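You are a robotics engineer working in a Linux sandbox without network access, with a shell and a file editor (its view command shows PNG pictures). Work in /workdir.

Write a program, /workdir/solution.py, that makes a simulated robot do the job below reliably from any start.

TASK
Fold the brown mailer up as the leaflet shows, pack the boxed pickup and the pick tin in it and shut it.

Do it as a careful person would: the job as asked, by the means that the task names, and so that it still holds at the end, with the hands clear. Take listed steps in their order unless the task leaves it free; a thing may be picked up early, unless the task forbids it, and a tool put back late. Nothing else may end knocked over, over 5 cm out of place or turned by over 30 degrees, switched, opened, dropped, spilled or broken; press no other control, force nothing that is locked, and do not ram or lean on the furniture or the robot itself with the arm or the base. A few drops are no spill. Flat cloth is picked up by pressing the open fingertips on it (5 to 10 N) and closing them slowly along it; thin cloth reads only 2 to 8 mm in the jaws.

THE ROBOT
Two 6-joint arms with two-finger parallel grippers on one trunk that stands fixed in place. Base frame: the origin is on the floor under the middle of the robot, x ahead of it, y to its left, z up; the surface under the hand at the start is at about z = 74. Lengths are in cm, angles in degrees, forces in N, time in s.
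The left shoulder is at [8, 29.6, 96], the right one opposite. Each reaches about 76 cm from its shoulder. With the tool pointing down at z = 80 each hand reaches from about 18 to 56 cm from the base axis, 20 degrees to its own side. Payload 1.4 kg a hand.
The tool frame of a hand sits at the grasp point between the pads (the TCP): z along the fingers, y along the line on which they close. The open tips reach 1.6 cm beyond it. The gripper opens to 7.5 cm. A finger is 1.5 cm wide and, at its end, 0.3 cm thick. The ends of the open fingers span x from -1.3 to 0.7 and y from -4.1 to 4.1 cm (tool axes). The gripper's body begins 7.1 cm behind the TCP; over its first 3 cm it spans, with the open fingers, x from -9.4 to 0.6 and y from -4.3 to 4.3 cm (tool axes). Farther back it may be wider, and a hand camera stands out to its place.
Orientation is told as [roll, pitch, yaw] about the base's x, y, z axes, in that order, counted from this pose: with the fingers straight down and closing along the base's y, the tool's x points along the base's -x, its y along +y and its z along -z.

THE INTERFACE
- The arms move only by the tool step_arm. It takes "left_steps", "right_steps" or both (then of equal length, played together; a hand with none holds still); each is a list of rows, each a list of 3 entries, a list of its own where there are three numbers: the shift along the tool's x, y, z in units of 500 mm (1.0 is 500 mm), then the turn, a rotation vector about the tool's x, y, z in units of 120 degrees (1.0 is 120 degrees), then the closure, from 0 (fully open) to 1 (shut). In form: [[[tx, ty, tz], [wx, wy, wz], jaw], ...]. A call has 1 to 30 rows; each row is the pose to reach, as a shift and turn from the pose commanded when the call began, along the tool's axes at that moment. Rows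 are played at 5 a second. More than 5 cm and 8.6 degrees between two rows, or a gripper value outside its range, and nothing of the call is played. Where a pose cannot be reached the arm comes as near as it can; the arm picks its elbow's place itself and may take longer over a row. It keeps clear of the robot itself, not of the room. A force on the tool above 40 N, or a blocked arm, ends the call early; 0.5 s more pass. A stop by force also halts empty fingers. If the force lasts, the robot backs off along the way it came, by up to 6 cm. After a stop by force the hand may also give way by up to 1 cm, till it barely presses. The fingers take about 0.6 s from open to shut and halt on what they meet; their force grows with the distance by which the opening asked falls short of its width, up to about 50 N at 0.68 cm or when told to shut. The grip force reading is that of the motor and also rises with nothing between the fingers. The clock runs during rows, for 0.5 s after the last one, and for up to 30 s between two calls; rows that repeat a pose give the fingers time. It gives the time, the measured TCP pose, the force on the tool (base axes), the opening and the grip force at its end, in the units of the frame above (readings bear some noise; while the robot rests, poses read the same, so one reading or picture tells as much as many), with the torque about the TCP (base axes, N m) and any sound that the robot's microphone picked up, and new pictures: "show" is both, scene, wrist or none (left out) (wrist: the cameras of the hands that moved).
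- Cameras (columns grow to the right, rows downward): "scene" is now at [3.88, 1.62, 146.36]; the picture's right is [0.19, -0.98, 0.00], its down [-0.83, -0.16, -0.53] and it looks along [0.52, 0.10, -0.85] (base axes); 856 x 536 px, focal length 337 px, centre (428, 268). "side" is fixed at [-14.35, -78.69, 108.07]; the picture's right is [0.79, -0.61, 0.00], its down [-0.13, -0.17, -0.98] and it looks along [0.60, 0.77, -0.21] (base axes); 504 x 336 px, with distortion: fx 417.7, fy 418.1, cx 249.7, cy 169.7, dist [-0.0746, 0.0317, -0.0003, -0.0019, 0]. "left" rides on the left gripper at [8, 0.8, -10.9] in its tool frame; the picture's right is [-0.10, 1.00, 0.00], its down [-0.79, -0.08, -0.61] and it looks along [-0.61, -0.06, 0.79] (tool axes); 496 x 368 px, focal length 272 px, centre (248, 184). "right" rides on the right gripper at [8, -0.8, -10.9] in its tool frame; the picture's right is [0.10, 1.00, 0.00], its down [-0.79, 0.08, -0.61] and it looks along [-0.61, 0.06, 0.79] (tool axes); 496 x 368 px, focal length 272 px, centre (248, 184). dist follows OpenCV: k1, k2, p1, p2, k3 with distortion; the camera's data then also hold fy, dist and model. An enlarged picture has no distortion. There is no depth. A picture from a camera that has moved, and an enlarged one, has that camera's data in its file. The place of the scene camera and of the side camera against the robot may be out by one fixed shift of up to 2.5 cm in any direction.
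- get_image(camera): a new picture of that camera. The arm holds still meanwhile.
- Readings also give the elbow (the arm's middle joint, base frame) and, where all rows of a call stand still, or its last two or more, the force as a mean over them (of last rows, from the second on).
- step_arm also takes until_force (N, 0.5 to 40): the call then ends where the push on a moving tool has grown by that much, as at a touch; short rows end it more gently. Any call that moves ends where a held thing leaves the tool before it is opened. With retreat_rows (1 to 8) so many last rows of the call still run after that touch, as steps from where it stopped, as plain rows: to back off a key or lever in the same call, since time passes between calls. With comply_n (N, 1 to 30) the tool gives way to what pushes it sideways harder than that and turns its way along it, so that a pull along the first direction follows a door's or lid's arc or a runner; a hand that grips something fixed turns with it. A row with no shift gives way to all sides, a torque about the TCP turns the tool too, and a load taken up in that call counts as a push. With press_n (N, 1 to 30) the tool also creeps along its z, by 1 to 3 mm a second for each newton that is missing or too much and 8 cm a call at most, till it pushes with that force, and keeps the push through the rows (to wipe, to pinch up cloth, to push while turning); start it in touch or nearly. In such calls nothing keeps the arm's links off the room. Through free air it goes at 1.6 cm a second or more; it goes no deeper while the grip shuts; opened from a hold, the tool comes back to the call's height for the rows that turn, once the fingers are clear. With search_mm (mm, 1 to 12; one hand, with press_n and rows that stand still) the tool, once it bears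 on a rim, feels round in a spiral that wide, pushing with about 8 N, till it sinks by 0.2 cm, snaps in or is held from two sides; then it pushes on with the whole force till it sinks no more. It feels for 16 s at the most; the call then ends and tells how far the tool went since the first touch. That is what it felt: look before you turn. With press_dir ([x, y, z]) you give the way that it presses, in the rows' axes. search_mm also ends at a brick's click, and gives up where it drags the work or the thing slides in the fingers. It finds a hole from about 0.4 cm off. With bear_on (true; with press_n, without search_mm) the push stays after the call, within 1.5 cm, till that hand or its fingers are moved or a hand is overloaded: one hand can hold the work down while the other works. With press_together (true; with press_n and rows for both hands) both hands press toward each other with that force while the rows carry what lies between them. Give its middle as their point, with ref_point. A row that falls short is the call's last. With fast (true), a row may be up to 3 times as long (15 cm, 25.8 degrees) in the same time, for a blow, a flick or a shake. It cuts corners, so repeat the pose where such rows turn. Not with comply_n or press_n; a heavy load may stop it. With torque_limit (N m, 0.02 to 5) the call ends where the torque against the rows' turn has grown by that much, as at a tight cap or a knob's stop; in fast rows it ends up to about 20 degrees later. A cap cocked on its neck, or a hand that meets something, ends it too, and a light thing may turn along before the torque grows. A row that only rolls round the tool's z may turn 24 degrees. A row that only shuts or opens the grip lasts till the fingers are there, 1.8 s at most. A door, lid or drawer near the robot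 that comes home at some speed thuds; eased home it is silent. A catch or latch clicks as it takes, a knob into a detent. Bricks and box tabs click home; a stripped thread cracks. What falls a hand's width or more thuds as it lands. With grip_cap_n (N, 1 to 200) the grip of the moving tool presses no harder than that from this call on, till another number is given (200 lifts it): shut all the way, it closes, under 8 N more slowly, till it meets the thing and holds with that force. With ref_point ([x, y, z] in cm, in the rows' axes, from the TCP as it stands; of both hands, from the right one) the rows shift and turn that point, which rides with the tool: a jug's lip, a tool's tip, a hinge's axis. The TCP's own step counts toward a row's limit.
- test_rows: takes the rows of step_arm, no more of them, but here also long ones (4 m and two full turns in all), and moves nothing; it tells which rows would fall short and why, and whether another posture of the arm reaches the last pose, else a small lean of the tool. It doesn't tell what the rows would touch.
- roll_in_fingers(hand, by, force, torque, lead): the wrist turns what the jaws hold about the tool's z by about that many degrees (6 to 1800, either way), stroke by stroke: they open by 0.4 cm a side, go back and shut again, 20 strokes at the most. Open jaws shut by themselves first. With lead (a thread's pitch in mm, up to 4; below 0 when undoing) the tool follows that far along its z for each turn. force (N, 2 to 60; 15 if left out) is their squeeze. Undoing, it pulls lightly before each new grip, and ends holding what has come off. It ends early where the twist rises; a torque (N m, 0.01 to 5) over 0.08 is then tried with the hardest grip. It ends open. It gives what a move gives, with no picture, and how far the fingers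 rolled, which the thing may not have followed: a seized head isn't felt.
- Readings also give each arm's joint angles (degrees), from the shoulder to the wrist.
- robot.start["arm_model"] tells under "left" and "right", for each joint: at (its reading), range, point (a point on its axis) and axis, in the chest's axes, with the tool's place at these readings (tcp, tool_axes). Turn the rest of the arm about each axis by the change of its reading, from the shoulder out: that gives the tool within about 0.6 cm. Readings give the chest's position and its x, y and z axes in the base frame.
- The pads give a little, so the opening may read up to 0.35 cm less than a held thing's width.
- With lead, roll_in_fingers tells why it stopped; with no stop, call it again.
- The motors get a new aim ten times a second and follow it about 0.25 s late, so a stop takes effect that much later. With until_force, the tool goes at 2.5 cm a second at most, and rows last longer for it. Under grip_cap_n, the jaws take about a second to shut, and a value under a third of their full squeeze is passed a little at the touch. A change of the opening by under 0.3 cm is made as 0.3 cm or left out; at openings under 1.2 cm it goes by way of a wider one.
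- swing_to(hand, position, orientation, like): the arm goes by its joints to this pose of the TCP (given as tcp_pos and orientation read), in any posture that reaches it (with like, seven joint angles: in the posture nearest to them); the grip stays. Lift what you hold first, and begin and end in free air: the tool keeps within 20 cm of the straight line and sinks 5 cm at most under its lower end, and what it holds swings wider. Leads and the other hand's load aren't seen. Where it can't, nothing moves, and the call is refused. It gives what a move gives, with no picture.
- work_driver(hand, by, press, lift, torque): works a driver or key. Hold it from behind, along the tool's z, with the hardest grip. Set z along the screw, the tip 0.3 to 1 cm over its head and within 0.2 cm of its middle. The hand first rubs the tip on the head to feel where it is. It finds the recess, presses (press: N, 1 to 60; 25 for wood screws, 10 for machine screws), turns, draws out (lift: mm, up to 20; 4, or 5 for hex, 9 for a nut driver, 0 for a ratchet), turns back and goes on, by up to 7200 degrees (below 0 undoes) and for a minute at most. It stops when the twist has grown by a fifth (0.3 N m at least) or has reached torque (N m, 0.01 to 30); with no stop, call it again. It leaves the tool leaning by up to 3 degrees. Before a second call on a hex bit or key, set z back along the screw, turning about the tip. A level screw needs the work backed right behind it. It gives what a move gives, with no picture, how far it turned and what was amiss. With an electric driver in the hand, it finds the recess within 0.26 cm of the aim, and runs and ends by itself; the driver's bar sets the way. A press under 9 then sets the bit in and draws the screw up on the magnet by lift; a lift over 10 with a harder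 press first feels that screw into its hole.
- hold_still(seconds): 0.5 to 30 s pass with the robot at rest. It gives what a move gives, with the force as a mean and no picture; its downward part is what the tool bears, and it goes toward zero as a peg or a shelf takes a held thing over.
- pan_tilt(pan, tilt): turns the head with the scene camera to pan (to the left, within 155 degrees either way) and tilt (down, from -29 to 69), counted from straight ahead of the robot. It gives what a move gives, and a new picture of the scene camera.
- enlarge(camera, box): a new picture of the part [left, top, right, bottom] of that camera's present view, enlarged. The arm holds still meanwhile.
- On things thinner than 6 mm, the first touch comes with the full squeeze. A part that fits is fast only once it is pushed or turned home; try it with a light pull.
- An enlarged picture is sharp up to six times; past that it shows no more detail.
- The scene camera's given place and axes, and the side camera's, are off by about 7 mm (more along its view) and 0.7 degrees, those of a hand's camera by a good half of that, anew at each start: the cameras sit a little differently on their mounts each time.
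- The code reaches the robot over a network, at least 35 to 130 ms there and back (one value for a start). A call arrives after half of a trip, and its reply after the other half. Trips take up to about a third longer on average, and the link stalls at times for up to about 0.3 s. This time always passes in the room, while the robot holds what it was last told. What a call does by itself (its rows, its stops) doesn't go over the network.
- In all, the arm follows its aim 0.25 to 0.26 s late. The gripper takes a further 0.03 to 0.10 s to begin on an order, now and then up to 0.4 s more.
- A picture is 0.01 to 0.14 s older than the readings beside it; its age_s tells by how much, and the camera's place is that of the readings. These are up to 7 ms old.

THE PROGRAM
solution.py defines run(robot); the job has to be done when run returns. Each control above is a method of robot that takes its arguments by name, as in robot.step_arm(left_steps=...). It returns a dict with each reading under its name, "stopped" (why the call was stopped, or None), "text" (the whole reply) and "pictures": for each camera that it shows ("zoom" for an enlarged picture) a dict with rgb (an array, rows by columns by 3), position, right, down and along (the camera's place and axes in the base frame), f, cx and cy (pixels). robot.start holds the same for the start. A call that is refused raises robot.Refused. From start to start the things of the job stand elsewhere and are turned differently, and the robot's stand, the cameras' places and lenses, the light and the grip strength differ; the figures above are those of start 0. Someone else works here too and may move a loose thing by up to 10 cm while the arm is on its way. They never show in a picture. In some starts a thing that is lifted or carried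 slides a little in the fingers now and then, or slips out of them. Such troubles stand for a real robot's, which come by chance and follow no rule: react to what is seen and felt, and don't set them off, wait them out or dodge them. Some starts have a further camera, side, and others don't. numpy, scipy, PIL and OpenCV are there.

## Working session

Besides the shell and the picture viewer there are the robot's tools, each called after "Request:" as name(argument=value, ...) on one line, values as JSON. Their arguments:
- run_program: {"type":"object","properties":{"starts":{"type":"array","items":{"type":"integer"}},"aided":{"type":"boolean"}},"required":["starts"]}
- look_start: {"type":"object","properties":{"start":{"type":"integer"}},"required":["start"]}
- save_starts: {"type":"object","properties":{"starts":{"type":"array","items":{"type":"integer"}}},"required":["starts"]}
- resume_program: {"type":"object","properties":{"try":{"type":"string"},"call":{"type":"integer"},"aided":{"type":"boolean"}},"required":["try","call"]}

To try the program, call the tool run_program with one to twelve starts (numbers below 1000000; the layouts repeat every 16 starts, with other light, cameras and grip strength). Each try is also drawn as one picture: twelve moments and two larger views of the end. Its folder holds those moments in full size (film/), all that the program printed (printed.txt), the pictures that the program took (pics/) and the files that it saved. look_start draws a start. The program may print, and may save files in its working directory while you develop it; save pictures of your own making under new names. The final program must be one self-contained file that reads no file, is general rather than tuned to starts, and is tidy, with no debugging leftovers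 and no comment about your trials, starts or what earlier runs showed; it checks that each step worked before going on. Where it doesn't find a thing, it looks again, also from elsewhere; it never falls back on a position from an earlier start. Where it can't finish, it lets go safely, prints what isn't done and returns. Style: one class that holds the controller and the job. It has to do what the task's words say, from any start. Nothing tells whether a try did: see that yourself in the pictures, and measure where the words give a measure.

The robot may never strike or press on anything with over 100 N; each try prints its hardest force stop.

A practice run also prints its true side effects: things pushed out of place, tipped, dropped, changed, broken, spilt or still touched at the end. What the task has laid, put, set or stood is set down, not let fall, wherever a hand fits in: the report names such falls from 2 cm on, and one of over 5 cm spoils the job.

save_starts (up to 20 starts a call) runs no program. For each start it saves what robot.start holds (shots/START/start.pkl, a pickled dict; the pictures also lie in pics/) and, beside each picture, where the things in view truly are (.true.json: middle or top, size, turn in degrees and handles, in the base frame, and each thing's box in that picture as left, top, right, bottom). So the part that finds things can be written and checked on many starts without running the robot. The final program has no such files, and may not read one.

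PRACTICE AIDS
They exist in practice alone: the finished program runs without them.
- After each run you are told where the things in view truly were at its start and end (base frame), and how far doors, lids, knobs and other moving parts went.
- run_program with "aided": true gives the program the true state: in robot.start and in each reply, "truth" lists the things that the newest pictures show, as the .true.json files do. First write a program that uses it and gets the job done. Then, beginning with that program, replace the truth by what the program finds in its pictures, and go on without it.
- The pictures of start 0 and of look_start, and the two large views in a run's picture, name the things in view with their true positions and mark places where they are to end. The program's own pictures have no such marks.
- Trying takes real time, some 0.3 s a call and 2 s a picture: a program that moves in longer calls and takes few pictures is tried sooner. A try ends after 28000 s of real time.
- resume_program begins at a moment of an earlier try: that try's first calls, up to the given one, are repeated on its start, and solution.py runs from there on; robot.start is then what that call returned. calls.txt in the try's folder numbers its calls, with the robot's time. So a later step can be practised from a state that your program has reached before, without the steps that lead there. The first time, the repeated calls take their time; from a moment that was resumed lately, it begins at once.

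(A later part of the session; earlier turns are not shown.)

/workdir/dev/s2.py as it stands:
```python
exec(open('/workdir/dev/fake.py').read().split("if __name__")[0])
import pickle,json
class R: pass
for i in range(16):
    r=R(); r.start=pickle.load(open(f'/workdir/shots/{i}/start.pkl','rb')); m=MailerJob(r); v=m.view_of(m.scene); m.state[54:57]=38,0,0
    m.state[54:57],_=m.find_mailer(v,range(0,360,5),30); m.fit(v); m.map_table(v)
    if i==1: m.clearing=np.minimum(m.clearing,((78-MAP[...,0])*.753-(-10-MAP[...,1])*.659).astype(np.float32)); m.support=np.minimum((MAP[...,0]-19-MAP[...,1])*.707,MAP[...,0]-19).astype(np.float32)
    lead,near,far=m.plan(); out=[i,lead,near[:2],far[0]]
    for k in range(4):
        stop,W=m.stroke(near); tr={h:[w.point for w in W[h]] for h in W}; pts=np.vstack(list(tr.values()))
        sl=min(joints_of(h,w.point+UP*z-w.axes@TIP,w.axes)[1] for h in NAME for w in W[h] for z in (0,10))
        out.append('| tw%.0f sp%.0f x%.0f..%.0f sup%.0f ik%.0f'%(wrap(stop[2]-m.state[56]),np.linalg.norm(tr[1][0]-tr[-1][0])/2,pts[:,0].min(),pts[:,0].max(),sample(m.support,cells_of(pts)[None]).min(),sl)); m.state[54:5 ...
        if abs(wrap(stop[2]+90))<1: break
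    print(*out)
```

```bash
cd /workdir; cat src/30_setup.py src/60_close.py src/70_job.py src/90_run.py
```

```text
    # ------------------------------------------------------------------ getting ready

    def move_away(self, goals):
        """Raise the hands, then take them to these waypoints."""
        paths = {}
        for hand, goal in goals.items():
            position, axes = true_pose(hand, *self.read_pose(hand), self.state[ARM[hand]])
            tip = position + axes @ TIP
            paths[hand] = [Way(vec(tip[0], tip[1], max(tip[2], TABLE + 13)), axes, self.gap[hand], 4.5), goal]
        try:
            self.move(paths, grip_cap_n=200)
        except Upset:
            self.move({hand: [goal] for hand, goal in goals.items()})
        for hand in goals:
            (position, axes), (wanted, wanted_axes) = self.read_pose(hand), self.command[hand]
            if np.linalg.norm(position - wanted) > 0.7 or np.linalg.norm(turn_of(axes @ wanted_axes.T)) > 2.5:
                self.command[hand] = position, axes

    def stand_back(self):
        """Take the hands out of the scene camera's view of the table."""
        self.move_away({hand: Way(vec(32, -46 * hand, TABLE + 28), SQUARE @ grip(hand, 70, 30, 0), OPEN, 4.5) for hand in NAME})

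    def park(self, *hands):
        """Take the hands to the mailer's sides, where their cameras see it."""
        origin = self.frame()[0]
        self.move_away({hand: Way(vec(np.clip(origin[0] - 3, 30, 40), origin[1] - 27 * hand, TABLE + 15),
                                  SQUARE @ grip(hand, 168, 10, 0), OPEN, 4.5) for hand in hands or NAME})

    def survey(self):
        """Find the flat blank."""
        self.stand_back()
        for pan in (0, 30, -30):
            self.scene = self.call('pan_tilt', pan=pan, tilt=62)['pictures']['scene']
            view = self.view_of(self.scene)
            self.state[BLANK][:3] = 38, 0, 0
            self.state[BLANK][:3], score = self.find_mailer(view, range(0, 360, 5), 36)
            self.loosen(PLACE, (5, 5, 10))
            if score > 0.35 and self.fit(self.scene_view(self.corners()), WIDE):
                return
        raise Unfinished('the mailer was not found')

    def calibrate(self):
        """Look at the flat blank from many poses, to learn how the hands are off."""
        middle = vec(*np.clip(self.state[BLANK][:2], (34, -7), (40, 7)), TABLE)
        for (ahead, aside, height), *orientation in SIGHTS:
            self.move({hand: [Way(middle + (ahead, -aside * hand, height), SQUARE @ grip(hand, *orientation), OPEN, 4.5)]
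                       for hand in NAME})
            for hand in NAME:
                view = self.wrist_view(hand)
                self.fit_fingertips(view)
                self.fit(view, WIDE)

    def drawback(self, site, hand, place):
        """How badly a place of the mailer suits a step of this hand."""
        def lack(field, need, points):
            return max(0, need - value_at(field, laid_out(points, hand, place)).min())

        awkward = abs(place[0] - site.ahead[1]) + 0.2 * abs(place[1]) + 3 * max(0, -4 - hand * place[1])
        return 10 * (lack(self.support, 1.6, site.borne) + lack(self.clearing, 0, site.clear)) + awkward

    def place_for(self, site, hand):
        places = [vec(x, y, -90) for x in np.arange(site.ahead[0], site.ahead[2] + 0.1, 0.5) for y in range(-12, 13, 2)]
        return min(places, key=lambda place: self.drawback(site, hand, place))

    def choose_lead(self):
        """The hand that has the better room to raise the back wall."""
        return min(NAME, key=lambda hand: sum(self.drawback(site, hand, self.place_for(site, hand))
                                              for site in (FOR_LID, FOR_BACK)))

    def bring_to(self, goal):
        """Slide the mailer until it lies at goal = (x, y, yaw), if it isn't about there."""
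        def arrived():
            miss = goal - self.state[PLACE]
            return abs(miss[0]) < 1.4 and abs(miss[1]) < 2.2 and abs(wrap(miss[2])) < 4.5

        self.achieve('the mailer is not in reach', arrived, self.slide_box if self.angle('front') > FRONT_UP else self.slide_blank, goal, tries=10)

    def slide_box(self, goal):
        """Take the standing front wall between the fingers and slide the mailer by it."""
        hand, start = self.nearer_hand(), self.state[PLACE]
        self.take_front_wall(hand)
        for share in np.linspace(0.25, 1, 4):
            self.state[PLACE] = start + share * np.r_[(goal - start)[:2], wrap(goal[2] - start[2])]
            self.go(hand, self.by_front_wall(hand, 4.8, 0, 1))
        self.leave_front_wall(hand)

    def stroke(self, goal):
        """Where one stroke toward goal leaves the blank, and the fingertips' tracks and axes for it.
        The farther apart they press, the better the blank turns; but the table has to bear them."""
        origin, frame = self.frame()
        yaw = self.state[BLANK][2]
        wanted = wrap(goal[2] - yaw)
        sense = 1 if wanted > 0 else -1
        askew = (sense * (yaw + 90) + 62) % 90 - 62
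        twist = sense * min(abs(wanted), 52 - askew)
        middles = origin + frame @ MIDDLE, vec(*goal[:2], TABLE) + turn([0, 0, goal[2]]) @ MIDDLE
        across = np.round(frame.T @ turn([0, 0, sense * askew]) @ (0, 1, 0))
        shares = np.linspace(0, 1, int(max(np.linalg.norm(middles[1] - middles[0]), abs(twist) / 4) / 2) + 3)
        for spread in (15, 13, 11, 8):
            tracks = {hand: [self.on_card(hand, middles[0] + (middles[1] - middles[0]) * share - turn([0, 0, yaw + twist * share])
                                          @ (hand * spread * across + abs(across[0]) * MIDDLE)) for share in shares] for hand in NAME}
            if all(room(hand, [way.point], way.axes) > 8 and value_at(self.support, way.point) > 1
                   for hand, track in tracks.items() for way in track):
                break
        return np.r_[(middles[1] - turn([0, 0, yaw + twist]) @ MIDDLE)[:2], wrap(yaw + twist)], tracks

    @staticmethod
    def on_card(hand, spot):
        """A waypoint with the shut fingers pressed on flat card, leaning clear of the other hand."""
        axes = SQUARE @ grip(hand, 180, 39, np.interp(spot[0], (26, 32, 54), (18, 0, -25)))
        return Way(spot + UP * (CARD + clearance(axes, 0) - 0.25), axes, 0, 1.3, -7 * UP)

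    def slide_blank(self, goal):
        """One stroke toward goal = (x, y, yaw), with a fingertip of each hand pressed evenly on the card."""
        def drag(ways):
            for hand in NAME:
                excess = self.reading[NAME[hand] + '_wrist_force'][2] - 12
                lifts[hand] = np.clip(lifts[hand] + np.clip(excess / 50, -0.1, 0.4), -0.3, 0.8)
            self.move({hand: [way._replace(point=way.point + lifts[hand] * UP)] for hand, way in ways.items()})

        stop, tracks = self.stroke(goal)
        lifts = dict.fromkeys(NAME, 0.0)
        self.move({hand: [track[0]._replace(point=track[0].point + UP * height, speed=speed, force=-force * UP)
                          for height, speed, force in ((10, 4.5, 0), (1.5, 3, 0), (0, 0.7, 0), (0, 0.7, 7))] for hand, track in tracks.items()})
        self.glance()
        for i in range(1, len(tracks[RIGHT])):
            ways = {hand: track[i]._replace(force=track[i].force + 4 * unit(track[i].point - track[i - 1].point)) for hand, track in tracks.items()}
            self.state[PLACE] += np.r_[(stop - self.state[PLACE])[:2], wrap(stop[2] - self.state[PLACE][2])] / (len(tracks[RIGHT]) - i)
            drag(ways)
        for _ in range(3):
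            self.fit(self.follow_mailer())
            miss = np.r_[(stop - self.state[PLACE])[:2], wrap(stop[2] - self.state[PLACE][2])]
            if (np.abs(miss) < (0.6, 0.6, 1.5)).all() or abs(miss[2]) > 15 or abs(wrap(stop[2] - goal[2])) > 1:
                break
            for hand, way in ways.items():
                more = vec(*miss[:2], 0) + np.cross(UP * np.radians(miss[2]), way.point - self.frame()[0])
                ways[hand] = way._replace(point=way.point + np.clip(0.8 * more, -2, 2), speed=1)
            drag(ways)
        self.move({hand: self.lift_off(hand, 10) for hand in NAME})

    # ------------------------------------------------------------------ shutting

    def on_lid(self, point, axes, gap=0.0, speed=3.0, force=(0, 0, 0), lid=None):
        """A waypoint that rides with the lid, told as if the lid stood upright."""
        tipped = turn([self.angle('back') - 90 + (self.angle('lid') if lid is None else lid), 0, 0])
        return self.at(HINGE + tipped @ (point - HINGE), tipped @ axes, gap, speed, tipped @ force)

    def by_lid_side(self, hand, aside, gap, speed=2.0, force=(0, 0, 0)):
        """A waypoint with the fingers on both faces of the upright lid and its flat wing."""
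        return self.on_lid(vec(hand * aside, 5.64, 10.3), grip(hand, 180, 65, 0), gap, speed, force, 0)

    def behind_tuck(self, hand, angle, push=0.0, speed=1.0):
        """A waypoint on the tuck flap's outer face. The push draws the fingertips toward its edge, so they aim short."""
        radius = np.interp(angle, (40, 85), (5.2, 4))
        along, onward = vec(0, -sin(angle), cos(angle)), vec(0, -cos(angle), -sin(angle))
        axes = grip(hand, 180, 52, np.interp(angle, (70, 170), (-3, -32)))
        return self.on_lid(vec(-2.5 * hand, 5.64, 18.04) + radius * along - 0.5 * onward, axes, 0, speed, push * onward, 0)

    def behind_wing(self, hand, angle, radius=4.6, push=0.0, speed=1.0):
        along, onward = vec(hand * cos(angle), -sin(angle), 0), vec(-hand * sin(angle), -cos(angle), 0)
        axes = grip(hand, 90, np.interp(angle, (20, 75, 150), (11, 28, 50)), 62)
        return self.on_lid(vec(8.2 * hand, 5.64, 12.1) + radius * along - 0.6 * onward, axes, 0, speed, push * onward, 0)

    def by_front_wall(self, hand, height, gap, speed=2.0, ahead=0.0, force=0.0):
        lean = turn([90 - self.angle('front'), 0, 0])
        return self.at(lean @ (3.5 * hand, ahead, height) - (0, 5.64, 0), lean @ grip(hand, 180, 30, 0), gap, speed, -force * UP)

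    def take_front_wall(self, hand):
        self.go(hand, self.by_front_wall(hand, 12, 3.5, 4.5, -3), self.by_front_wall(hand, 8.3, 3.5))
        self.glance()
        self.go(hand, self.by_front_wall(hand, 4.8, 3.5))
        self.go(hand, *[self.by_front_wall(hand, 4.8, 0)] * 2, grip_cap_n=25)

    def leave_front_wall(self, hand):
        self.go(hand, *[self.by_front_wall(hand, 4.8, 3)] * 3, self.by_front_wall(hand, 8.3, 3), self.by_front_wall(hand, 12, 3, 3, -3))

    def over_corner(self, hand, lid, along, gap, lean, force=1.5, speed=1.0):
        """A waypoint with the far fingertip on the lid, along from its hinge, and the near one before the tuck."""
        outward = vec(0, cos(lid), sin(lid))
        far = HINGE + (hand, 0, 0) + along * vec(0, -sin(lid), cos(lid)) + 0.3 * outward
        return self.at(far - gap / 2 * vec(0, cos(lean), -sin(lean)), grip(hand, 180, 35, lean), gap, speed, -force * UP)

    def squeezing(self, hand, lid, lean, tuck=118, radius=3.5):
        """over_corner() with the near fingertip folding the tuck, so that the two pushes balance."""
        slope = 90 - lid - lean
        return self.over_corner(hand, lid, 11 - radius * sin(tuck - slope) / sin(slope), radius * sin(tuck) / sin(slope) + 0.4, lean, 5)

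    def fold_tuck(self, hand):
        """Fold the tuck flap, but not so far that it loses its spring: that is what keeps the lid shut."""
        self.unsure.add('tuck')
        self.go(-hand, self.by_lid_side(-hand, 18, 4, 4.5), self.by_lid_side(-hand, 7.1, 4))
        self.go(-hand, *[self.by_lid_side(-hand, 7.1, 0)] * 2, grip_cap_n=40)
        behind = self.behind_tuck(hand, -18, speed=2)
        self.go(hand, behind._replace(point=behind.point + (-3, -11 * hand, 3), speed=4.5),
                behind._replace(point=behind.point + 3 * UP), behind)
        for angle in np.linspace(10, 125, 9):
            push = np.interp(angle, (10, 50, 100), (4, 5, 4))
            self.move({hand: [self.behind_tuck(hand, angle, push=push)],
                       -hand: [self.by_lid_side(-hand, 7.1, 0, force=vec(0, 0.7 * push * cos(angle), 0))]})
        self.wait(8)
        back = [self.behind_tuck(hand, angle) for angle in (110, 90, 70, 55)]
        self.move({hand: back + [back[-1]._replace(point=back[-1].point + (0, -10 * hand, 3), speed=3)],
                   -hand: [self.by_lid_side(-hand, 7.1, 0)]})
        self.go(-hand, *[self.by_lid_side(-hand, 7.1, 3)] * 3, self.by_lid_side(-hand, 18, 3))
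        self.expect({'tuck': 76})

    def fold_wing(self, hand):
        self.unsure.add(('wing', hand))
        self.take_front_wall(-hand)
        self.go(-hand, self.by_front_wall(-hand, 4.8, 0, force=6))
        outside = self.behind_wing(hand, -22, 8, speed=3)
        self.go(hand, outside._replace(point=outside.point + (0, -3 * hand, 3), speed=4.5), outside, self.behind_wing(hand, -22),
                *[self.behind_wing(hand, angle, push=1 + angle / 60) for angle in range(5, 171, 15)])
        self.wait(10)
        back = [self.behind_wing(hand, angle) for angle in (150, 130, 110, 90, 70)]
        self.go(hand, *back, back[-1]._replace(point=back[-1].point + (0, -8 * hand, 3), speed=3))
        self.leave_front_wall(-hand)
        self.expect({('wing', hand): 95})

    def shut_lid(self, hand):
        """Lower the lid with the tuck flap squeezed in, so that it enters behind the front wall; then press it home."""
        above = self.over_corner(hand, -4, 14.5, 5.4, 0, 0, 3)
        self.go(hand, above._replace(point=above.point + (-2, -14 * hand, 0), speed=4.5), above, grip_cap_n=20)
        self.go(hand, self.over_corner(hand, -4, 12, 5.4, 0, 2), self.over_corner(hand, -4, 11, 5.4, 0, 3),
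                self.over_corner(hand, -3, 10, 5, 0, 4),
                *[self.squeezing(hand, lid, np.interp(lid, (0, 35, 62), (0, 3, -22)), 118, 4.1)
                  for lid in (2, 8, 16, 24, 35, 42, 48, 54, 58, 62)],
                *[self.over_corner(hand, lid, 6.2, gap, lean, force) for lid, gap, lean, force in
                  ((64, 5.5, -4, 4), (66, OPEN, 0, 4), (78, OPEN, 0, 4), (88, OPEN, 0, 5), (90, OPEN, 0, 10))])
        self.wait(10)
        self.go(hand, self.over_corner(hand, 80, 6.2, OPEN, 0, 0))
        self.go(hand, *self.lift_off(hand, 20))
        self.expect({'lid': 90, 'tuck': 90})

    # ------------------------------------------------------------------ the job

    def withdraw(self):
        """Let go of whatever the hands hold and draw them back along their fingers."""
        self.carrying = False
        for hand in NAME:
            position, axes = true_pose(hand, *self.read_pose(hand), self.state[ARM[hand]])
            here = Way(position + axes @ TIP, axes, min(OPEN, self.width(hand) + 1.5) if self.width(hand) > 0.15 else 0, 1.5)
            try:
                self.go(hand, here, here, here._replace(point=here.point - 7 * axes[:, 2] + UP))
            except Upset:
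                pass

    def achieve(self, trouble, done, step, argument, site=None, tries=4):
        """Do a step, with the mailer where that needs it, and look, until it is done."""
        for _ in range(tries):
            if done():
                return
            if site:
                self.bring_to(self.place_for(site, argument))
            try:
                step(argument)
            except Upset:
                self.withdraw()
            self.look()
        if not done():
            raise Unfinished(trouble)

    def prepare(self):
        self.survey()
        self.calibrate()
        self.stand_back()
        self.map_table(self.scene_view())
        self.lead = self.choose_lead()
        self.clear_table()
        self.bring_to(self.place_for(FOR_LID, self.lead))
        self.calibrate()
        self.clear_table()
        self.look()

    def nearer_hand(self):
        return LEFT if self.frame()[0][1] > 2 else RIGHT

    def stages(self):
        """What may be left undone, the test of it, the step for it, its hand and the site that it needs."""
        lead, angle = self.lead, self.angle
        yield ('the back wall is not up', lambda: angle('back') > 65, self.raise_back, lead, FOR_LID)
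        yield ('the back wall is not creased', lambda: angle('back') > 86, self.crease_back, lead, FOR_BACK)
        yield ('the back wall is not upright', lambda: angle(('wing', lead)) < 6 and angle('back') + angle('lid') < 95,
                    self.straighten_wing, lead, FOR_BACK)
        yield ('the front wall is not up', lambda: angle('front') > FRONT_UP, self.raise_front, lead, FOR_BOX)
        for hand in NAME:
            yield ('a front ear is in the way', lambda: angle(('front ear', hand)) < -5, self.splay_ear, hand, FOR_BOX)
        yield ('the front wall is not creased', lambda: self.creased and angle('front') > 78, self.raise_front, lead, FOR_BOX)
        for hand in (lead, -lead):
            yield (f'the {NAME[hand]} ears are not in', lambda: all(angle(ear) > EAR_IN for ear in EARS if ear[1] == hand),
                        self.fold_ears, hand, FOR_EARS)
        for hand in (lead, -lead):
            yield (f'the {NAME[hand]} side is not locked', lambda: hand in self.locked, self.fold_side, hand, FOR_SIDE)
        for hand in NAME:
            yield (f'the {ITEM[hand].name} is not packed', lambda: self.packed(hand), self.pack, hand, FOR_BOX)
        yield ('the tuck flap is not folded', lambda: angle('tuck') > 60, self.fold_tuck, RIGHT, FOR_BOX)
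        for hand in NAME:
            yield (f'the {NAME[hand]} wing is not folded', lambda: angle(('wing', hand)) > 86, self.fold_wing, hand, FOR_BOX)
        yield ('the lid is not shut', lambda: angle('lid') > 84, self.shut_lid, RIGHT, FOR_BOX)


def run(robot):
    job = MailerJob(robot)
    try:
        job.prepare()
        for stage in job.stages():
            job.achieve(*stage)
    except (Unfinished, Upset) as trouble:
        job.withdraw()
        print('Not done:', trouble)
```

```bash
cd /workdir; cat src/40_fold.py
```

```text
    # ------------------------------------------------------------------ folding

    def angle(self, panel):
        return self.state[BLANK][2 + INDEX[panel]]

    def place_of(self, panel, angles=()):
        """A panel's rotation and shift in the mailer's frame, with some creases set anew."""
        blank = np.r_[0, 0, 0, self.state[BLANK][3:]]
        for name, value in dict(angles).items():
            blank[2 + INDEX[name]] = value
        turns, shifts = shape_of(blank)
        return turns[INDEX[panel]], shifts[INDEX[panel]] - TABLE * UP

    def hold_down(self, hand, spot, axes, gap=0.0, force=16, height=11, brace=0):
        """Press fingertips on flat card, lightly at first and then by what that felt like;
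        brace is how hard they also pull it toward the front."""
        touch = vec(*spot, CARD + clearance(axes, gap) - 0.2)
        self.go(hand, self.at((*spot, height), axes, gap, 4.5), self.at(touch + 1.5 * UP, axes, gap),
                self.at(touch, axes, gap, 0.7), self.at(touch, axes, gap, 0.5, (0, 0, -10)))
        more = np.clip(force - 10, force - 3 - self.force(hand), 29 - self.force(hand))
        self.go(hand, self.at(touch, axes, gap, 0.5, (0, -brace, -10 - more)))
        self.glance()

    def lift_off(self, hand, height=11):
        point, axes = self.tip(hand)
        return [self.at(point + UP * 1.5, axes, self.gap[hand], 1), self.at((*point[:2], max(height, point[2] + 2)), axes, self.gap[hand])]

    def by_flap(self, flap, reach, height, side, speed, inward=0, down=0):
        """A waypoint for the shut fingers' leading corner, reach outward of a flap's crease."""
        crease, outward, lean = flap
        axes = lean(side)
        return self.at(crease + (reach + 0.3) * outward + (height + clearance(axes, 0)) * UP, axes, 0, speed,
                       -inward * outward - down * UP)

    def pry_up(self, hand, flap, length, force=9, last=40):
        """Push on a flat flap's edge and raise it by friction, so that its crease sets a little."""
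        self.go(hand, self.by_flap(flap, length + 0.7, 1.5, -5, 3), self.by_flap(flap, length + 0.7, -0.1, -5, 0.5, 0, 11),
                self.by_flap(flap, length - 0.4, -0.1, -5, 0.7, force, 11), self.by_flap(flap, length - 0.4, -0.1, -5, 0.25, force, 3))
        path = [self.by_flap(flap, (length - 0.4) * cos(angle), (length - 0.4) * sin(angle), -5, 0.4,
                             force * cos(angle), force * sin(angle) - 3) for angle in np.linspace(0, last, 5)[1:]]
        self.go(hand, *path, *path[-1:] * 3)
        self.go(hand, self.by_flap(flap, length + 1.5, length * sin(last), 10, 1))

    def slip_under(self, hand, flap, length):
        """Feel for the table beside a pried flap, and slide under that just clear of the table, which would grip the fingers."""
        self.go(hand, self.by_flap(flap, length + 1.2, 1.5, 40, 2), self.by_flap(flap, length + 1, 0, 40, 0.7),
                self.by_flap(flap, length + 1, 0, 40, 0.5, 0, 6))
        point, axes = self.tip(hand)
        wanted = point[2] + 0.47
        height = wanted - clearance(axes, 0)
        self.go(hand, self.by_flap(flap, length + 1, height, 40, 0.5))
        height += wanted - self.tip(hand)[0][2]
        self.go(hand, self.by_flap(flap, length + 0.7, height, 40, 0.5), self.by_flap(flap, length - 1.6, height + 0.35, 52, 0.7))

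    def riding(self, panel, point, axes, angles):
        """The pose in the mailer's frame of something that is fixed to a panel, told in flat coordinates."""
        turned, shift = self.place_of(panel, angles)
        return turned @ point + shift, turned @ axes

    def behind_lid(self, hand, angle, tilt=0, aside=7, speed=1.5, radius=6.2):
        """A waypoint for the shut fingers behind the lid, with the back wall at angle and the floor
        tilted up about the front crease. The lid's own crease gives a little."""
        lean = angle + tilt
        axes = grip(hand, 90, np.interp(lean, (0, 30, 90, 140), (10, 7, 2, -5)), np.interp(lean, (45, 75, 110, 140, 150), (78, 65, 45, 33, 22)))
        lid = angle + np.interp(radius, (0, 6.2), (0, min(8, 0.3 * lean)))
        point = vec(hand * aside, 11.28 + 6.9 * cos(angle) + radius * cos(lid) + 0.4 * sin(lid),
                    6.9 * sin(angle) + radius * sin(lid) - 0.4 * cos(lid))
        point = turn([tilt, 0, 0]) @ point + (0, -5.64, CARD / 2)
        return self.at(point, axes, 0, speed)

    def roll_up(self, flap, length, first, last, push=3):
        """Waypoints that raise a flap's lifted edge by friction and then push on its face."""
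        crease, outward, lean = flap
        path = []
        for angle in np.linspace(first, last, 10):
            axes = lean(np.interp(angle, (25, 80), (8, 30)))
            along = cos(angle) * outward + sin(angle) * UP
            onward = cos(angle) * UP - sin(angle) * outward
            by_edge = length * along + min(1.6, length * sin(angle) - 0.5) * axes[:, 2] + 0.7 * axes[:, 1] * np.sign(axes[:, 1] @ outward)
            by_face = (length - 1.3) * along - 0.5 * onward
            point = by_edge + (by_face - by_edge) * np.interp(angle, (60, 90), (0, 1))
            force = 2.5 * onward - np.interp(angle, (10, 70), (push, 0)) * along
            path.append(self.at(crease + point + CARD / 2 * UP, axes, 0, 0.8, force))
        return path

    def behind_ear(self, hand, wall, angle, radius=3.9, speed=1.0, push=2.0):
        """A waypoint for the shut fingers on the outer face of a standing wall's ear. They push low and rise,
        or the wall would lean in and dig the ear into the side."""
        toward = 1 if wall == 'front' else -1
        along, onward = vec(hand * cos(angle), toward * sin(angle), 0), vec(-hand * sin(angle), toward * cos(angle), 0)
        lean = 90 - self.angle(wall)
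        height = max(1.2, 1.5 + radius * sin(min(angle, 90)) * sin(max(lean, 10)))
        point = vec(9 * hand, -toward * (5.64 + height * sin(lean)), height) + radius * along - 0.6 * onward
        if wall == 'back':
            axes = grip(hand, 90, np.interp(angle, (20, 75, 130), (5, 28, 42)), np.interp(angle, (75, 130), (60, 50)))
        else:
            axes = grip(hand, 180, 40, np.interp(angle, (30, 110), (-18, 0)))
        return self.at(point, axes, 0, speed, push * onward)

    def rolling(self, hand, outer, top, inner, radius, lean, gap):
        """A waypoint with the inner fingertip on a side's inner wall, when its creases stand at these angles."""
        def toward(angle):
            return vec(hand * cos(angle), 0, sin(angle))

        onward = toward(outer + top + inner + 90)
        point = (vec(9.33 * hand, 1.9, CARD / 2) + 6.9 * toward(outer) + 0.69 * toward(outer + top)
                 + radius * toward(outer + top + inner) - 0.25 * onward + gap / 2 * toward(-lean))
        push = np.interp(top + inner, (40, 60, 145, 165), (0, 2, 2, 0))
        return self.at(point, grip(hand, 90, np.interp(outer, (6, 60), (15, 44)), lean), gap, 1, push * onward)

    def on_ear(self, hand, wall, angle, gap, above=0.0, speed=1.0):
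        ear, toward = (wall + ' ear', hand), 1 if wall == 'back' else -1
        point, _ = self.riding(ear, vec(12 * hand, 9.8 * toward, 0), np.eye(3), {wall: angle, ear: 88})
        return self.at(point + above * UP, grip(hand, 90, angle - 40 if wall == 'back' else 114 - max(angle, 76), 0), gap, speed)

    def square_wall(self, hand, wall):
        """Take a wall by its ear, stand it up until the ear meets the floor, and ease it back a little.
        Leaning out, it would raise its ears against a side's top; leaning in, it would stand under that."""
        first = self.angle(wall)
        self.go(hand, self.on_ear(hand, wall, first, 3.5, 7, 4), self.on_ear(hand, wall, first, 3.5, 0, 1.5))
        self.shut(hand, self.on_ear(hand, wall, first, 0), 30)
        self.go(hand, *[self.on_ear(hand, wall, angle, 0, 0, 0.6) for angle in np.linspace(first, 97, 4)[1:]])
        (point, axes), outward = self.tip(hand), 1 if wall == 'front' else -1
        crease, asked, eased = vec(0, -5.64 * outward, CARD / 2), 0, 0
        while eased < 3.4 and asked < 11:
            asked += 4.2 - eased
            swing = turn([outward * asked, 0, 0])
            self.go(hand, self.at(crease + swing @ (point - crease), swing @ axes, 0, 0.3))
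            eased = outward * turn_of(self.tip(hand)[1] @ axes.T)[0]
        self.go(hand, *[self.at(*self.tip(hand), 3.5)] * 3, self.on_ear(hand, wall, 87, 3.5, 7, 2))
        self.expect({wall: 87})

    def astride(self, hand, height, gap, force=0, speed=0.6, lean=0):
        """A waypoint with the fingers on both faces of a side and the palm over its top."""
        point = (hand * (9.5 - max(gap, 1) / 2 - 4 * sin(min(lean, 0))), 1.9, height)
        return self.at(point, grip(hand, 90, 44, lean), gap, speed, -force * UP)._replace(part=PALM)

    def press_tabs(self, hand):
        """Close a rolled side. Its tabs drag on the floor, so the hand rolls outward, which lifts the inner
        finger. Then the palm presses on its top, and the jaws draw the tabs over their slots, until they click."""
        before = self.clicks
        for height, gap, lean in ((2.7, 3.2, -6), (2.8, 2.6, -6), (2.9, 2.1, -3), (3, 1.6, 0), (3, 1.2, 3), (3, 0.75, 3)):
            self.go(hand, *[self.astride(hand, height, gap, lean=lean)] * 2, grip_cap_n=25)
        for gap, force in ((1.3, 3), (1.3, 12), (0.75, 12), (0.75, 18), (1.5, 22), (0.75, 22), (1.3, 26)):
            if self.clicks == before:
                self.go(hand, *[self.astride(hand, 2.3, gap, force)] * 3, grip_cap_n=30)
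        if self.clicks > before:
            self.locked.add(hand)
            self.go(hand, *[self.astride(hand, 2.3, 1.3, 18)] * 3)
        self.go(hand, self.astride(hand, 3, self.gap[hand], 0, 1.5))

    def reaching(self, hand, points, fin, back, side):
        """The least backward lean, from back on, at which a hand reaches these points of the mailer's frame."""
        origin, frame = self.frame()
        points = [origin + frame @ point for point in points]
        return next((lean for lean in range(back, 50, 3) if room(hand, points, frame @ grip(hand, fin, lean, side)) > 12), 50)

    def get_under_lid(self, hand):
        """Pry a wing up a little and slide the fingers under it."""
        back = self.reaching(-hand, [vec(0.5 * hand, 18.5, z) for z in (0, 8)], 90, 25, 15)
        self.hold_down(-hand, (0.5 * hand, 18.5), grip(-hand, 90, back, 15), height=8)
        back = self.reaching(hand, [vec(13 * hand, 18.7, z) for z in (0, 6)], 90, 18, -5)
        flap = (vec(8.2 * hand, 18.7, 0), vec(hand, 0, 0), lambda side: grip(hand, 90, back, side))
        self.go(hand, self.by_flap(flap, 7, 6, 0, 4.5))
        for _ in range(3):
            self.pry_up(hand, flap, 5.85)
            if self.raised(hand, ('wing', hand), 12) > 6:
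                break
        self.slip_under(hand, flap, 5.85)
        self.go(-hand, *self.lift_off(-hand, 5))

    def tilt_floor(self, hand):
        """With the fingers under the lid, tilt the floor against the held front wall, so that that crease sets."""
        self.expect({'back': 6})
        self.hold_down(-hand, (5 * hand, -7.1), grip(-hand, 180, 30, 15), 0, 21, 5)
        tilting = [self.behind_lid(hand, min(10, tilt / 2), tilt, 9) for tilt in (8, 15, 22, 30, 38, 45)]
        self.go(hand, self.behind_lid(hand, 2, 5, 12.3, 1), self.behind_lid(hand, 3, 6, 9, 1), *tilting)
        self.wait(8)
        self.go(hand, *tilting[-2::-1])
        self.go(-hand, *self.lift_off(-hand, 7))
        self.expect({'front': 20, 'back': 10, 'lid': 3})

    def hold_side(self, hand):
        """Hold the mailer down by a flat side, out of the way of the lid."""
        self.hold_down(hand, (18.5 * hand, 0), grip(hand, 180, 38, 0), OPEN, 22, 8)

    def raise_back(self, hand):
        """Sweep the back wall over, in two goes, for the holding hand has to get out of the lid's way."""
        if self.angle('back') < 25:
            self.get_under_lid(hand)
            self.tilt_floor(hand)
            self.hold_down(-hand, (4 * hand, -2), grip(-hand, 180, 28, -14), height=7)
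            self.go(hand, *[self.behind_lid(hand, angle, 0, 9) for angle in range(15, 101, 10)])
            self.wait(4)
            self.go(hand, *[self.behind_lid(hand, angle, 0, 9) for angle in (90, 75, 60, 48)])
            self.go(-hand, *self.lift_off(-hand, 7))
            self.expect({'back': 52})
        else:
            self.go(hand, *[self.behind_lid(hand, self.angle('back') - 10, 0, aside, 3) for aside in (17.5, 9)])
        self.hold_side(-hand)
        sweep = [self.behind_lid(hand, angle, 0, np.interp(angle, (55, 100), (9, 6))) for angle in range(55, 146, 10)]
        self.go(hand, *sweep)
        self.wait(10)
        self.go(hand, *sweep[-2:1:-1], self.behind_lid(hand, 72, aside=17))
        self.move({each: self.lift_off(each) for each in NAME})
        self.expect({'back': 82, 'lid': 0})

    def crease_back(self, hand):
        """Press the back wall nearly flat, so that it will stay upright."""
        self.hold_side(-hand)
        first = self.angle('back') - 10
        self.expect({'back': 97, 'lid': 0, 'front': 18, **{('back ear', side): -35 for side in NAME}})
        self.go(hand, self.behind_lid(hand, first, aside=17.5, speed=4.5), self.behind_lid(hand, first, aside=6, speed=3),
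                *[self.behind_lid(hand, angle, aside=6) for angle in (90, 100, 115)])
        self.go(hand, *[self.behind_lid(hand, angle, 0, 6, 1, -5.9 / cos(angle) - 6.9)._replace(force=-force * UP)
                        for angle, force in ((122, 2), (130, 4), (140, 8), (148, 12), (155, 15))])
        self.wait(12)
        self.go(hand, *[self.behind_lid(hand, angle, 0, 6, 1, -0.7) for angle in (145, 130, 115, 100, 88)])
        self.go(hand, self.behind_lid(hand, 85, 0, 17.5, 3, 0))
        self.go(-hand, *self.lift_off(-hand))

    def by_end(self, flap, angles, gap, above=0.0, speed=1.5):
        """A waypoint with the end of a wing or a front ear between the jaws, for these angles of the creases up to it."""
        name, hand = flap
        creases, toward, along = (('back', 'lid', flap), 1, 18) if name == 'wing' else (('front', flap), -1, 9.3)
        axes = turn([-90 * toward, 0, 0]) @ grip(hand, 180, 30, 0)
        return self.at(*self.riding(flap, vec(12.8 * hand, toward * (along + above), 0), axes, zip(creases, angles)), gap, speed)

    def straighten_wing(self, hand):
        """Bend the pried wing back, or it would be in the way of the side; and stand the back wall up by it."""
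        wing = ('wing', hand)
        self.hold_side(-hand)
        first = self.angle('back'), self.angle('lid'), self.angle(wing)
        above = self.by_end(wing, first, 5, 5)
        self.go(hand, above._replace(point=above.point + (0, -6 * hand, 1), speed=4.5), above, self.by_end(wing, first, 5))
        self.shut(hand, self.by_end(wing, first, 0), 40)
        self.expect({'back': 80, 'lid': 0, wing: 0, **{('back ear', side): -20 for side in NAME}})
        self.go(hand, *[self.by_end(wing, angles, 0) for angles in ((108, 0, 5), (118, 0, -12), (118, 0, -24))])
        self.wait(3)
        self.go(hand, *[self.by_end(wing, angles, 0) for angles in ((118, 0, -12), (105, 0, -2), (80, 0, -2))])
        self.go(hand, *[self.by_end(wing, (80, 0, -2), 3)] * 3, self.at((18 * hand, 5, 14), grip(hand, 170, 30, 0), 3))
        self.go(-hand, *self.lift_off(-hand))

    def on_front(self, hand, angle, force=0):
        """A waypoint with the shut fingers on the front wall's outer face; they push as steeply as friction allows."""
        point = vec(2 * hand, -5.64 - 5.9 * cos(angle) - 0.4 * sin(angle), CARD / 2 + 5.9 * sin(angle) - 0.4 * cos(angle))
        axes = grip(hand, 180, 35, np.interp(angle, (110, 140), (-30, -39)))
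        return self.at(point, axes, 0, 0.8, force * vec(0, sin(158 - angle), -cos(158 - angle)))

    def raise_front(self, hand):
        """Push the front wall over until its ears meet the sides; if it stands already, press it nearly flat."""
        def push(*ways):
            to_holder = self.frame()[1] @ (-2 * hand, 0, 0)
            self.go(hand, *[way._replace(force=way.force + to_holder) for way in ways])

        first = self.angle('front')
        self.hold_down(-hand, (-2.3 * hand, 2.6), grip(-hand, 180, 42, -9), 0, 24, brace=3)
        flap = (vec(2 * hand, -5.64, 0), vec(0, -1, 0), lambda side: grip(hand, 180, 33, -side))
        self.go(hand, self.by_flap(flap, 7.5, 9, 5, 4.5), self.by_flap(flap, 7.5, 1 if first < 50 else 3, 5, 1.5))
        push(*self.roll_up(flap, 6.81, min(first + 3, 22 if first < 50 else 45), 100), self.on_front(hand, 115, 4))
        self.expect({'front': 112})
        self.glance()
        last = 115
        for angle, force in ((124, 5), (132, 7), (141, 11), (149, 14), (155, 15)) if first > FRONT_UP else ():
            if self.force(hand) < 28:
                push(self.on_front(hand, angle, force))
                last = angle
        if self.tip(hand)[0][2] < 5.9 * sin(137):
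            self.creased.add('front')
        self.wait(12)
        self.go(hand, *[self.on_front(hand, angle) for angle in np.linspace(last - 10, 0.52 * last, 6)])
        for each in (hand, -hand):
            self.go(each, *self.lift_off(each))
        self.expect({'front': 0.59 * last, **{('front ear', side): -30 * bool(self.creased) for side in NAME}})

    def splay_ear(self, hand):
        """Bend a front ear outward. In line with its wall, it would jam on the side when that is pressed over."""
        ear = ('front ear', hand)
        self.hold_down(-hand, (-4 * hand, -1), grip(-hand, 180, 20, 0), 0, 20, 13)
        first = self.angle('front'), self.angle(ear)
        self.go(hand, self.by_end(ear, (80, first[1]), 4, 7, 4.5), self.by_end(ear, first, 4, 4), self.by_end(ear, first, 4))
        self.shut(hand, self.by_end(ear, first, 0), 40)
        self.expect({'front': 76, ear: -18})
        self.go(hand, *[self.by_end(ear, angles, 0) for angles in ((97, 0), (103, -20), (103, -45))])
        self.wait(4)
        self.go(hand, *[self.by_end(ear, angles, 0) for angles in ((100, -20), (85, -15))])
        self.go(hand, *[self.by_end(ear, (85, -15), 3.5)] * 3, self.by_end(ear, (85, -15), 3.5, 7, 2.5))
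        self.go(-hand, *self.lift_off(-hand))

    def fold_ears(self, hand):
        self.hold_down(-hand, (-4 * hand, -1), grip(-hand, 180, 20, 0), 0, 20, 13)
        for wall in ('back', 'front'):
            ear = (wall + ' ear', hand)
            if self.angle(ear) > EAR_IN:
                continue
            first = min(self.angle(ear), 0) - 24
            self.unsure.add(ear)
            outside = self.behind_ear(hand, wall, first + 3, 7, 3, 0)
            self.go(hand, outside._replace(point=outside.point + (0, -3 * hand, 9), speed=4.5), outside,
                    self.behind_ear(hand, wall, first, push=0), *[self.behind_ear(hand, wall, angle) for angle in np.linspace(first + 25, 155, 12)])
            self.wait(6)
            back = [self.behind_ear(hand, wall, angle, push=0) for angle in (140, 120, 100, 80, 65)]
            self.go(hand, *back, back[-1]._replace(point=back[-1].point + (0, -7 * hand, 5), speed=3))
            self.expect({ear: 88})
        for each in (hand, -hand):
            self.go(each, *self.lift_off(each, 13))

    def fold_side(self, hand):
        """Go under a side's end, stand its outer wall up, roll the inner wall over the ears and lock it."""
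        def flap(y):
            return vec(16.3 * hand, y, 0), vec(hand, 0, 0), lambda side: grip(hand, 90, 15, side)

        parts = [(part, hand) for part in ('outer', 'top', 'inner')]
        self.hold_down(-hand, (-4.5 * hand, -2.5), grip(-hand, 90, 17, 10), 0, 20, 13)
        self.go(hand, self.by_flap(flap(0), 8, 9, 0, 4.5))
        for _ in range(3 if sum(map(self.angle, parts)) < 25 else 0):
            self.pry_up(hand, flap(0), 7.28, 9, 52)
            if self.raised(hand, parts[2], 14) > 6:
                break
        if not self.locked and self.angle(parts[0]) < 25:
            for wall in ('front', 'back'):
                self.square_wall(hand, wall)
        self.expect(dict(zip(parts, (50, 50, 45))), 30)
        self.go(hand, self.by_flap(flap(1.9), 8.5, 9, 20, 4.5), grip_cap_n=200)
        self.slip_under(hand, flap(1.9), 7.2)
        self.go(hand, *[self.rolling(hand, *stage) for stage in ROLL])
        for _ in range(2):
            if hand not in self.locked:
                self.press_tabs(hand)
        if hand in self.locked:
            self.go(hand, self.astride(hand, 3, 1, 0, 1.5)._replace(gap=3), self.astride(hand, 11, 1, 0, 2)._replace(gap=3))
            self.expect({'front': 89, 'back': 89, **dict(zip(parts, (90, 86, 94)))}, 1)
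        else:
            self.go(hand, *[self.rolling(hand, *stage) for stage in ROLL[:4:-1]], grip_cap_n=200)
        self.go(-hand, *self.lift_off(-hand))
```

```bash
cd /workdir; cat /tmp/s2.py; cat dev/rec.py; ls dev; cat dev/mk; cat dev/harness.py 2>/dev/null | head -150
```

```text
exec(open('/workdir/dev/rec.py').read())
ims=[]
for d,r in recs('112_start22','item-1'):
    v=r['views'][0]; p=d.find_item(LEFT,v); t=r['T']['boxed pickup']; im=v['rgb'].copy(); b=r['bias']+np.zeros(3)
    tp=vec(t['centre'][0]+b[0],t['centre'][1]+b[1],t['yaw'],0)
    for q,c in ((p,(255,0,0)),(tp,(0,255,0))):
        if q is not None:
            for u in project(v,d.item_corners(ITEM[LEFT],q)): cv2.circle(im,u.astype(int).tolist(),2,c,-1)
    print(r['file'][-6:],p,tp,v['eye'],v['read'] and v['read'][0]); ims.append(im)
sheet(ims[:9],3,420)
import glob,pickle,json,time,sys
exec(''.join(open(f).read() for f in sorted(glob.glob('/workdir/src/[0-8]*.py'))))
np.set_printoptions(precision=1,suppress=True,linewidth=170)
def short(n): return n if isinstance(n, str) else 'RL'[n[1] < 0] + ''.join(w[0] for w in n[0].split())
def load(f):
    r=pickle.load(open(f,'rb')); d=MailerJob.__new__(MailerJob); d.state=r['state'].copy(); d.doubt=r['doubt'].copy(); r['file']=f
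    for v in r['views']:
        v['rgb']=cv2.imdecode(v['rgb'],1); v['logs']=np.log(cv2.GaussianBlur(v['rgb'].astype(np.float32)+6,(0,0),.7))
    return d,r
def recs(pat,tag=''):
    for f in sorted(glob.glob('/workdir/runs/%s/rec_*.pkl'%pat)):
        if pickle.load(open(f,'rb'))['tag'].startswith(tag): yield load(f)
def sheet(ims,cols=4,w=400):
    ims=[cv2.resize(i,(w,int(w*i.shape[0]/i.shape[1])),interpolation=cv2.INTER_AREA) for i in ims]; h=max(i.shape[0] for i in ims)
    ims=[np.pad(i,((0,h-i.shape[0]),(0,0),(0,0))) for i in ims]
    while len(ims)%cols: ims.append(ims[0]*0)
    cv2.imwrite('/tmp/a.png',np.vstack([np.hstack(ims[i:i+cols]) for i in range(0,len(ims),cols)])[...,::-1])
def draw(d,v,blank=None,color=(0,255,0),im=None):
    im=v['rgb'].copy() if im is None else im
    for o in d.outlines(d.state[BLANK] if blank is None else blank): cv2.polylines(im,[np.clip(project(v,o),-3e3,3e3).astype(np.int32)],True,color)
    return im
a1.py
b
c20.py
calfit.py
calfit2.py
e1.py
e10.py
e11.py
e12.py
e13.py
e14.py
e15.py
e16.py
e17.py
e18.py
e19.py
e2.py
e20.py
e21.py
e22.py
e23.py
e24.py
e25.py
e26.py
e27.py
e28.py
e29.py
e3.py
e30.py
e31.py
e32.py
e33.py
e34.py
e35.py
e36.py
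e37.py
e4.py
e5.py
e6.py
e7.py
e8.py
e9.py
fake.py
flatfit.py
full.py
g1.py
g10.py
g12.py
g13.py
g2.py
g20.py
g3.py
g4.py
g5.py
g6.py
g7.py
g8.py
g9.py
geo.py
harness.py
job.py
k1.py
l
lib0.py
low.py
mk
mont.py
r.py
rec.py
recs.py
s1.py
s2.py
sub.py
t1.py
tail.py
tips.py
top.py
tops.py
util.py
#!/bin/bash
cd /workdir; cat src/[0-8]*.py dev/harness.py dev/job.py dev/$1.py dev/tail.py > solution.py; python3 -m py_compile solution.py


import pickle, glob, time
np.set_printoptions(precision=2, suppress=True, linewidth=170)
_log = open('log.txt', 'w'); _print = print
def print(*a): _print(*a, file=_log, flush=True)
TRUE = {'front': 'front wall', 'back': 'back wall', 'lid': 'lid', 'tuck': 'tuck flap'}
for _s in NAME:
    for _k, _v in (('front ear', 'front ear'), ('back ear', 'back ear'), ('wing', 'lid wing'), ('outer', 'outer wall'), ('top', 'wall top'), ('inner', 'inner wall')):
        TRUE[_k, _s] = NAME[_s] + ' ' + _v
def short(n): return n if isinstance(n, str) else 'RL'[n[1] < 0] + ''.join(w[0] for w in n[0].split())
class Abort(Exception): pass
class Dev(MailerJob):
    def __init__(s, robot):
        s.T = {}; s.calls = 0; s.nrec = 0; s.fresh = set()
        if 'scene' not in (robot.start.get('pictures') or {}):
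            robot.start['pictures'] = {'scene': None}
        super().__init__(robot); s.take(robot.start)
    def take(s, r):
        for t in r.get('truth') or []: s.T[t['name']] = t; s.fresh.add(t['name'])
    def call(s, control, **k):
        r = super().call(control, **k); s.calls += 1; s.take(r)
        if r.get('stopped'): print('STOP', s.calls, r['stopped'][:90])
        if r.get('sound') or 'click' in r['text'] or 'thud' in r['text']: print('SOUND', s.calls, r.get('sound') or [l for l in r['text'].split('\n') if 'click' in l or 'thud' in l])
        if 'short' in r['text'] and control == 'step_arm': print('SHORT', s.calls, '|'.join(l[:12] + l[l.find('('):][:130] for l in r['text'].split('\n') if 'short' in l))
        if getattr(s, 'strict', 1) and (r.get('stopped') and 'held thing' not in r['stopped'] or ('short' in r['text'] and control == 'step_arm')):
            s.strict = 0; s.peek('abort', NAME); raise Abort
        return r
    def rows_to(s, hand, w):
        rows = super().rows_to(hand, w); sl = [joints_of(hand, p, a) for p, a, g in rows]; q, m = min(sl, key=lambda x: x[1])
        if m < 0: print('IK', s.calls, NAME[hand], 'slack %.0f' % m, q.round())
        return rows
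    def ckpt(s, tag):
        print('CKPT', tag, 'call', s.calls, 't=%.0f' % s.reading['clock'])
        pickle.dump({k: v for k, v in s.__dict__.items() if k != 'robot'}, open('ck_%s.pkl' % tag, 'wb'))
    def restore(s, run, tag):
        rd = s.reading; s.__dict__.update(pickle.load(open(glob.glob('/workdir/runs/%s*/ck_%s.pkl' % (run, tag))[0], 'rb'))); s.reading.update(rd)
    def true_angles(s): return {n: s.T['brown mailer ' + v]['now'] for n, v in TRUE.items() if 'brown mailer ' + v in s.T}
    def tell(s, tag=''):
        m = s.T['brown mailer']
        print('%-10s t=%.0f' % (tag, s.reading['clock']), m['centre'], m['yaw'], m['tilt'],
              ' '.join('%s%s=%.0f' % (short(n), '' if 'brown mailer ' + TRUE[n] in s.fresh else '?', a) for n, a in s.true_angles().items() if abs(a) > .7))
    def peek(s, tag='', hands=()):
        s.fresh = set(); v = s.scene_view(s.frame()[0] + vec([-14, -24, 0], [26, 24, 0], [0, 0, 18])); s.tell(tag)
        for h in hands: s.hand(h)
        return v
    def hand(s, h, tag=''):
        p, R = s.tip(h); rp, rR = s.read_pose(h); cp, cR = s.command[h]; F = s.frame()[1]
        print('   ', tag, NAME[h], 'tip', p, 'lag', (rp + rR @ TIP - cp - cR @ TIP) @ F, 'rot', (turn_of(rR @ cR.T) @ F).round(1), 'F', (vec(*s.reading[NAME[h] + '_wrist_force']) @ F).round(1), 'w', s.width(h))
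    def record(s, tag, views):
        s.nrec += 1
        pickle.dump(dict(tag=tag, state=s.state.copy(), doubt=s.doubt.copy(), T=dict(s.T), angles=s.true_angles(),
                         views=[dict(v, logs=None, rgb=cv2.imencode('.png', v['rgb'])[1]) for v in views]), open('rec_%02d.pkl' % s.nrec, 'wb'))
    def sync(s, tag='', refit=True):
        s.fresh = set(); views = [s.scene_view(s.corners())] + [s.wrist_view(h) for h in NAME]
        for n, a in s.true_angles().items(): s.state[56 + INDEX[n]] = a
        s.record(tag, views); m = s.T['brown mailer']
        if refit:
            s.state[54:57] = s.true_place(); s.loosen(np.arange(54, 57), [.5, .5, 1.5]); s.loosen(np.arange(57, len(s.state)), np.full(17, .5)[:len(s.state) - 57])
            print('    fit', ['%.2f' % s.fit(v) for v in views])
        s.tell(tag)
    def true_place(s):
        m = s.T['brown mailer']; return vec(*m['centre'][:2], m['yaw']) + getattr(s, 'bias', 0)
    def note_bias(s):
        s.bias = 0; s.bias = s.state[54:57] - s.true_place(); print('bias', s.bias)
    def fit_place(s):
        v = s.scene_view(s.corners())
        for n, a in s.true_angles().items(): s.state[56 + INDEX[n]] = a
        if s.T['brown mailer']['tilt'] < 2: s.state[54:57] = s.true_place()
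        s.loosen(np.arange(54, 57), [.5, .5, 1.5]); return s.fit(v)
    def trace(s, hand, path, names, every=1):
        F = s.frame()[1]
        for i in range(0, len(path), every):
            s.go(hand, *path[i:i + every]); s.scene_view(s.corners()); rp, rR = s.read_pose(hand); cp, cR = s.command[hand]; a = s.true_angles()
            print('    %2d' % i, 'tip', s.tip(hand)[0].round(1), 'lag', ((rp + rR @ TIP - cp - cR @ TIP) @ F).round(1), 'F', (vec(*s.reading[NAME[hand] + '_wrist_force']) @ F).round(),
                  ' '.join('%s=%.0f' % (short(n), a.get(n, -999)) for n in names), s.T['brown mailer']['centre'][:2], s.T['brown mailer']['yaw'], s.T['brown mailer']['tilt'])
    def shove(s, h, name, goal):
        t=s.T[name]; c=vec(*t['centre']); fin=wrap(t['yaw']-(45 if h==RIGHT else -45)); fin=(fin+90)%180-90+(45 if h==RIGHT else -45); A=tool(fin); c[2]=TABLE+.8; g=vec(*goal,TABLE+.9)
        s.go(h,Way(c+10*UP,A,OPEN,4.5),Way(c,A,OPEN,2)); s.go(h,*[Way(c,A,0)]*3,grip_cap_n=15); print('w',s.width(h))
        s.go(h,Way(c+1.5*UP,A,0,1),Way(g+1.5*UP,A,0,3),Way(g,A,0,.7)); s.go(h,Way(g,A,OPEN),Way(g,A,OPEN),Way(g+10*UP,A,OPEN),grip_cap_n=200); s.park(h)
    def closeup(s, h, point, half=60):
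        v=s.wrist_view(h); o,F=s.frame(); u=project(v,o+F@vec(*point)); u=np.clip(u,(half,half*.74),(496-half,368-half*.74))
        z=s.view_of(s.call('enlarge',camera=NAME[h],box=[int(u[0]-half),int(u[1]-half*.74),int(u[0]+half),int(u[1]+half*.74)])['pictures']['zoom'],h); s.record('close',[z]); return z
```

```bash
cd /workdir; ls runs/112_start22 | head -60; cat runs/112_start22/printed.txt | cut -c1-220 | head -80
```

```text
calls.txt
film
film.png
log.txt
pics
printed.txt
rec_01.pkl
rec_02.pkl
rec_03.pkl
rec_04.pkl
rec_05.pkl
rec_06.pkl
rec_07.pkl
rec_08.pkl
rec_09.pkl
rec_10.pkl
rec_11.pkl
rec_12.pkl
rec_13.pkl
rec_14.pkl
rec_15.pkl
solution.py
```

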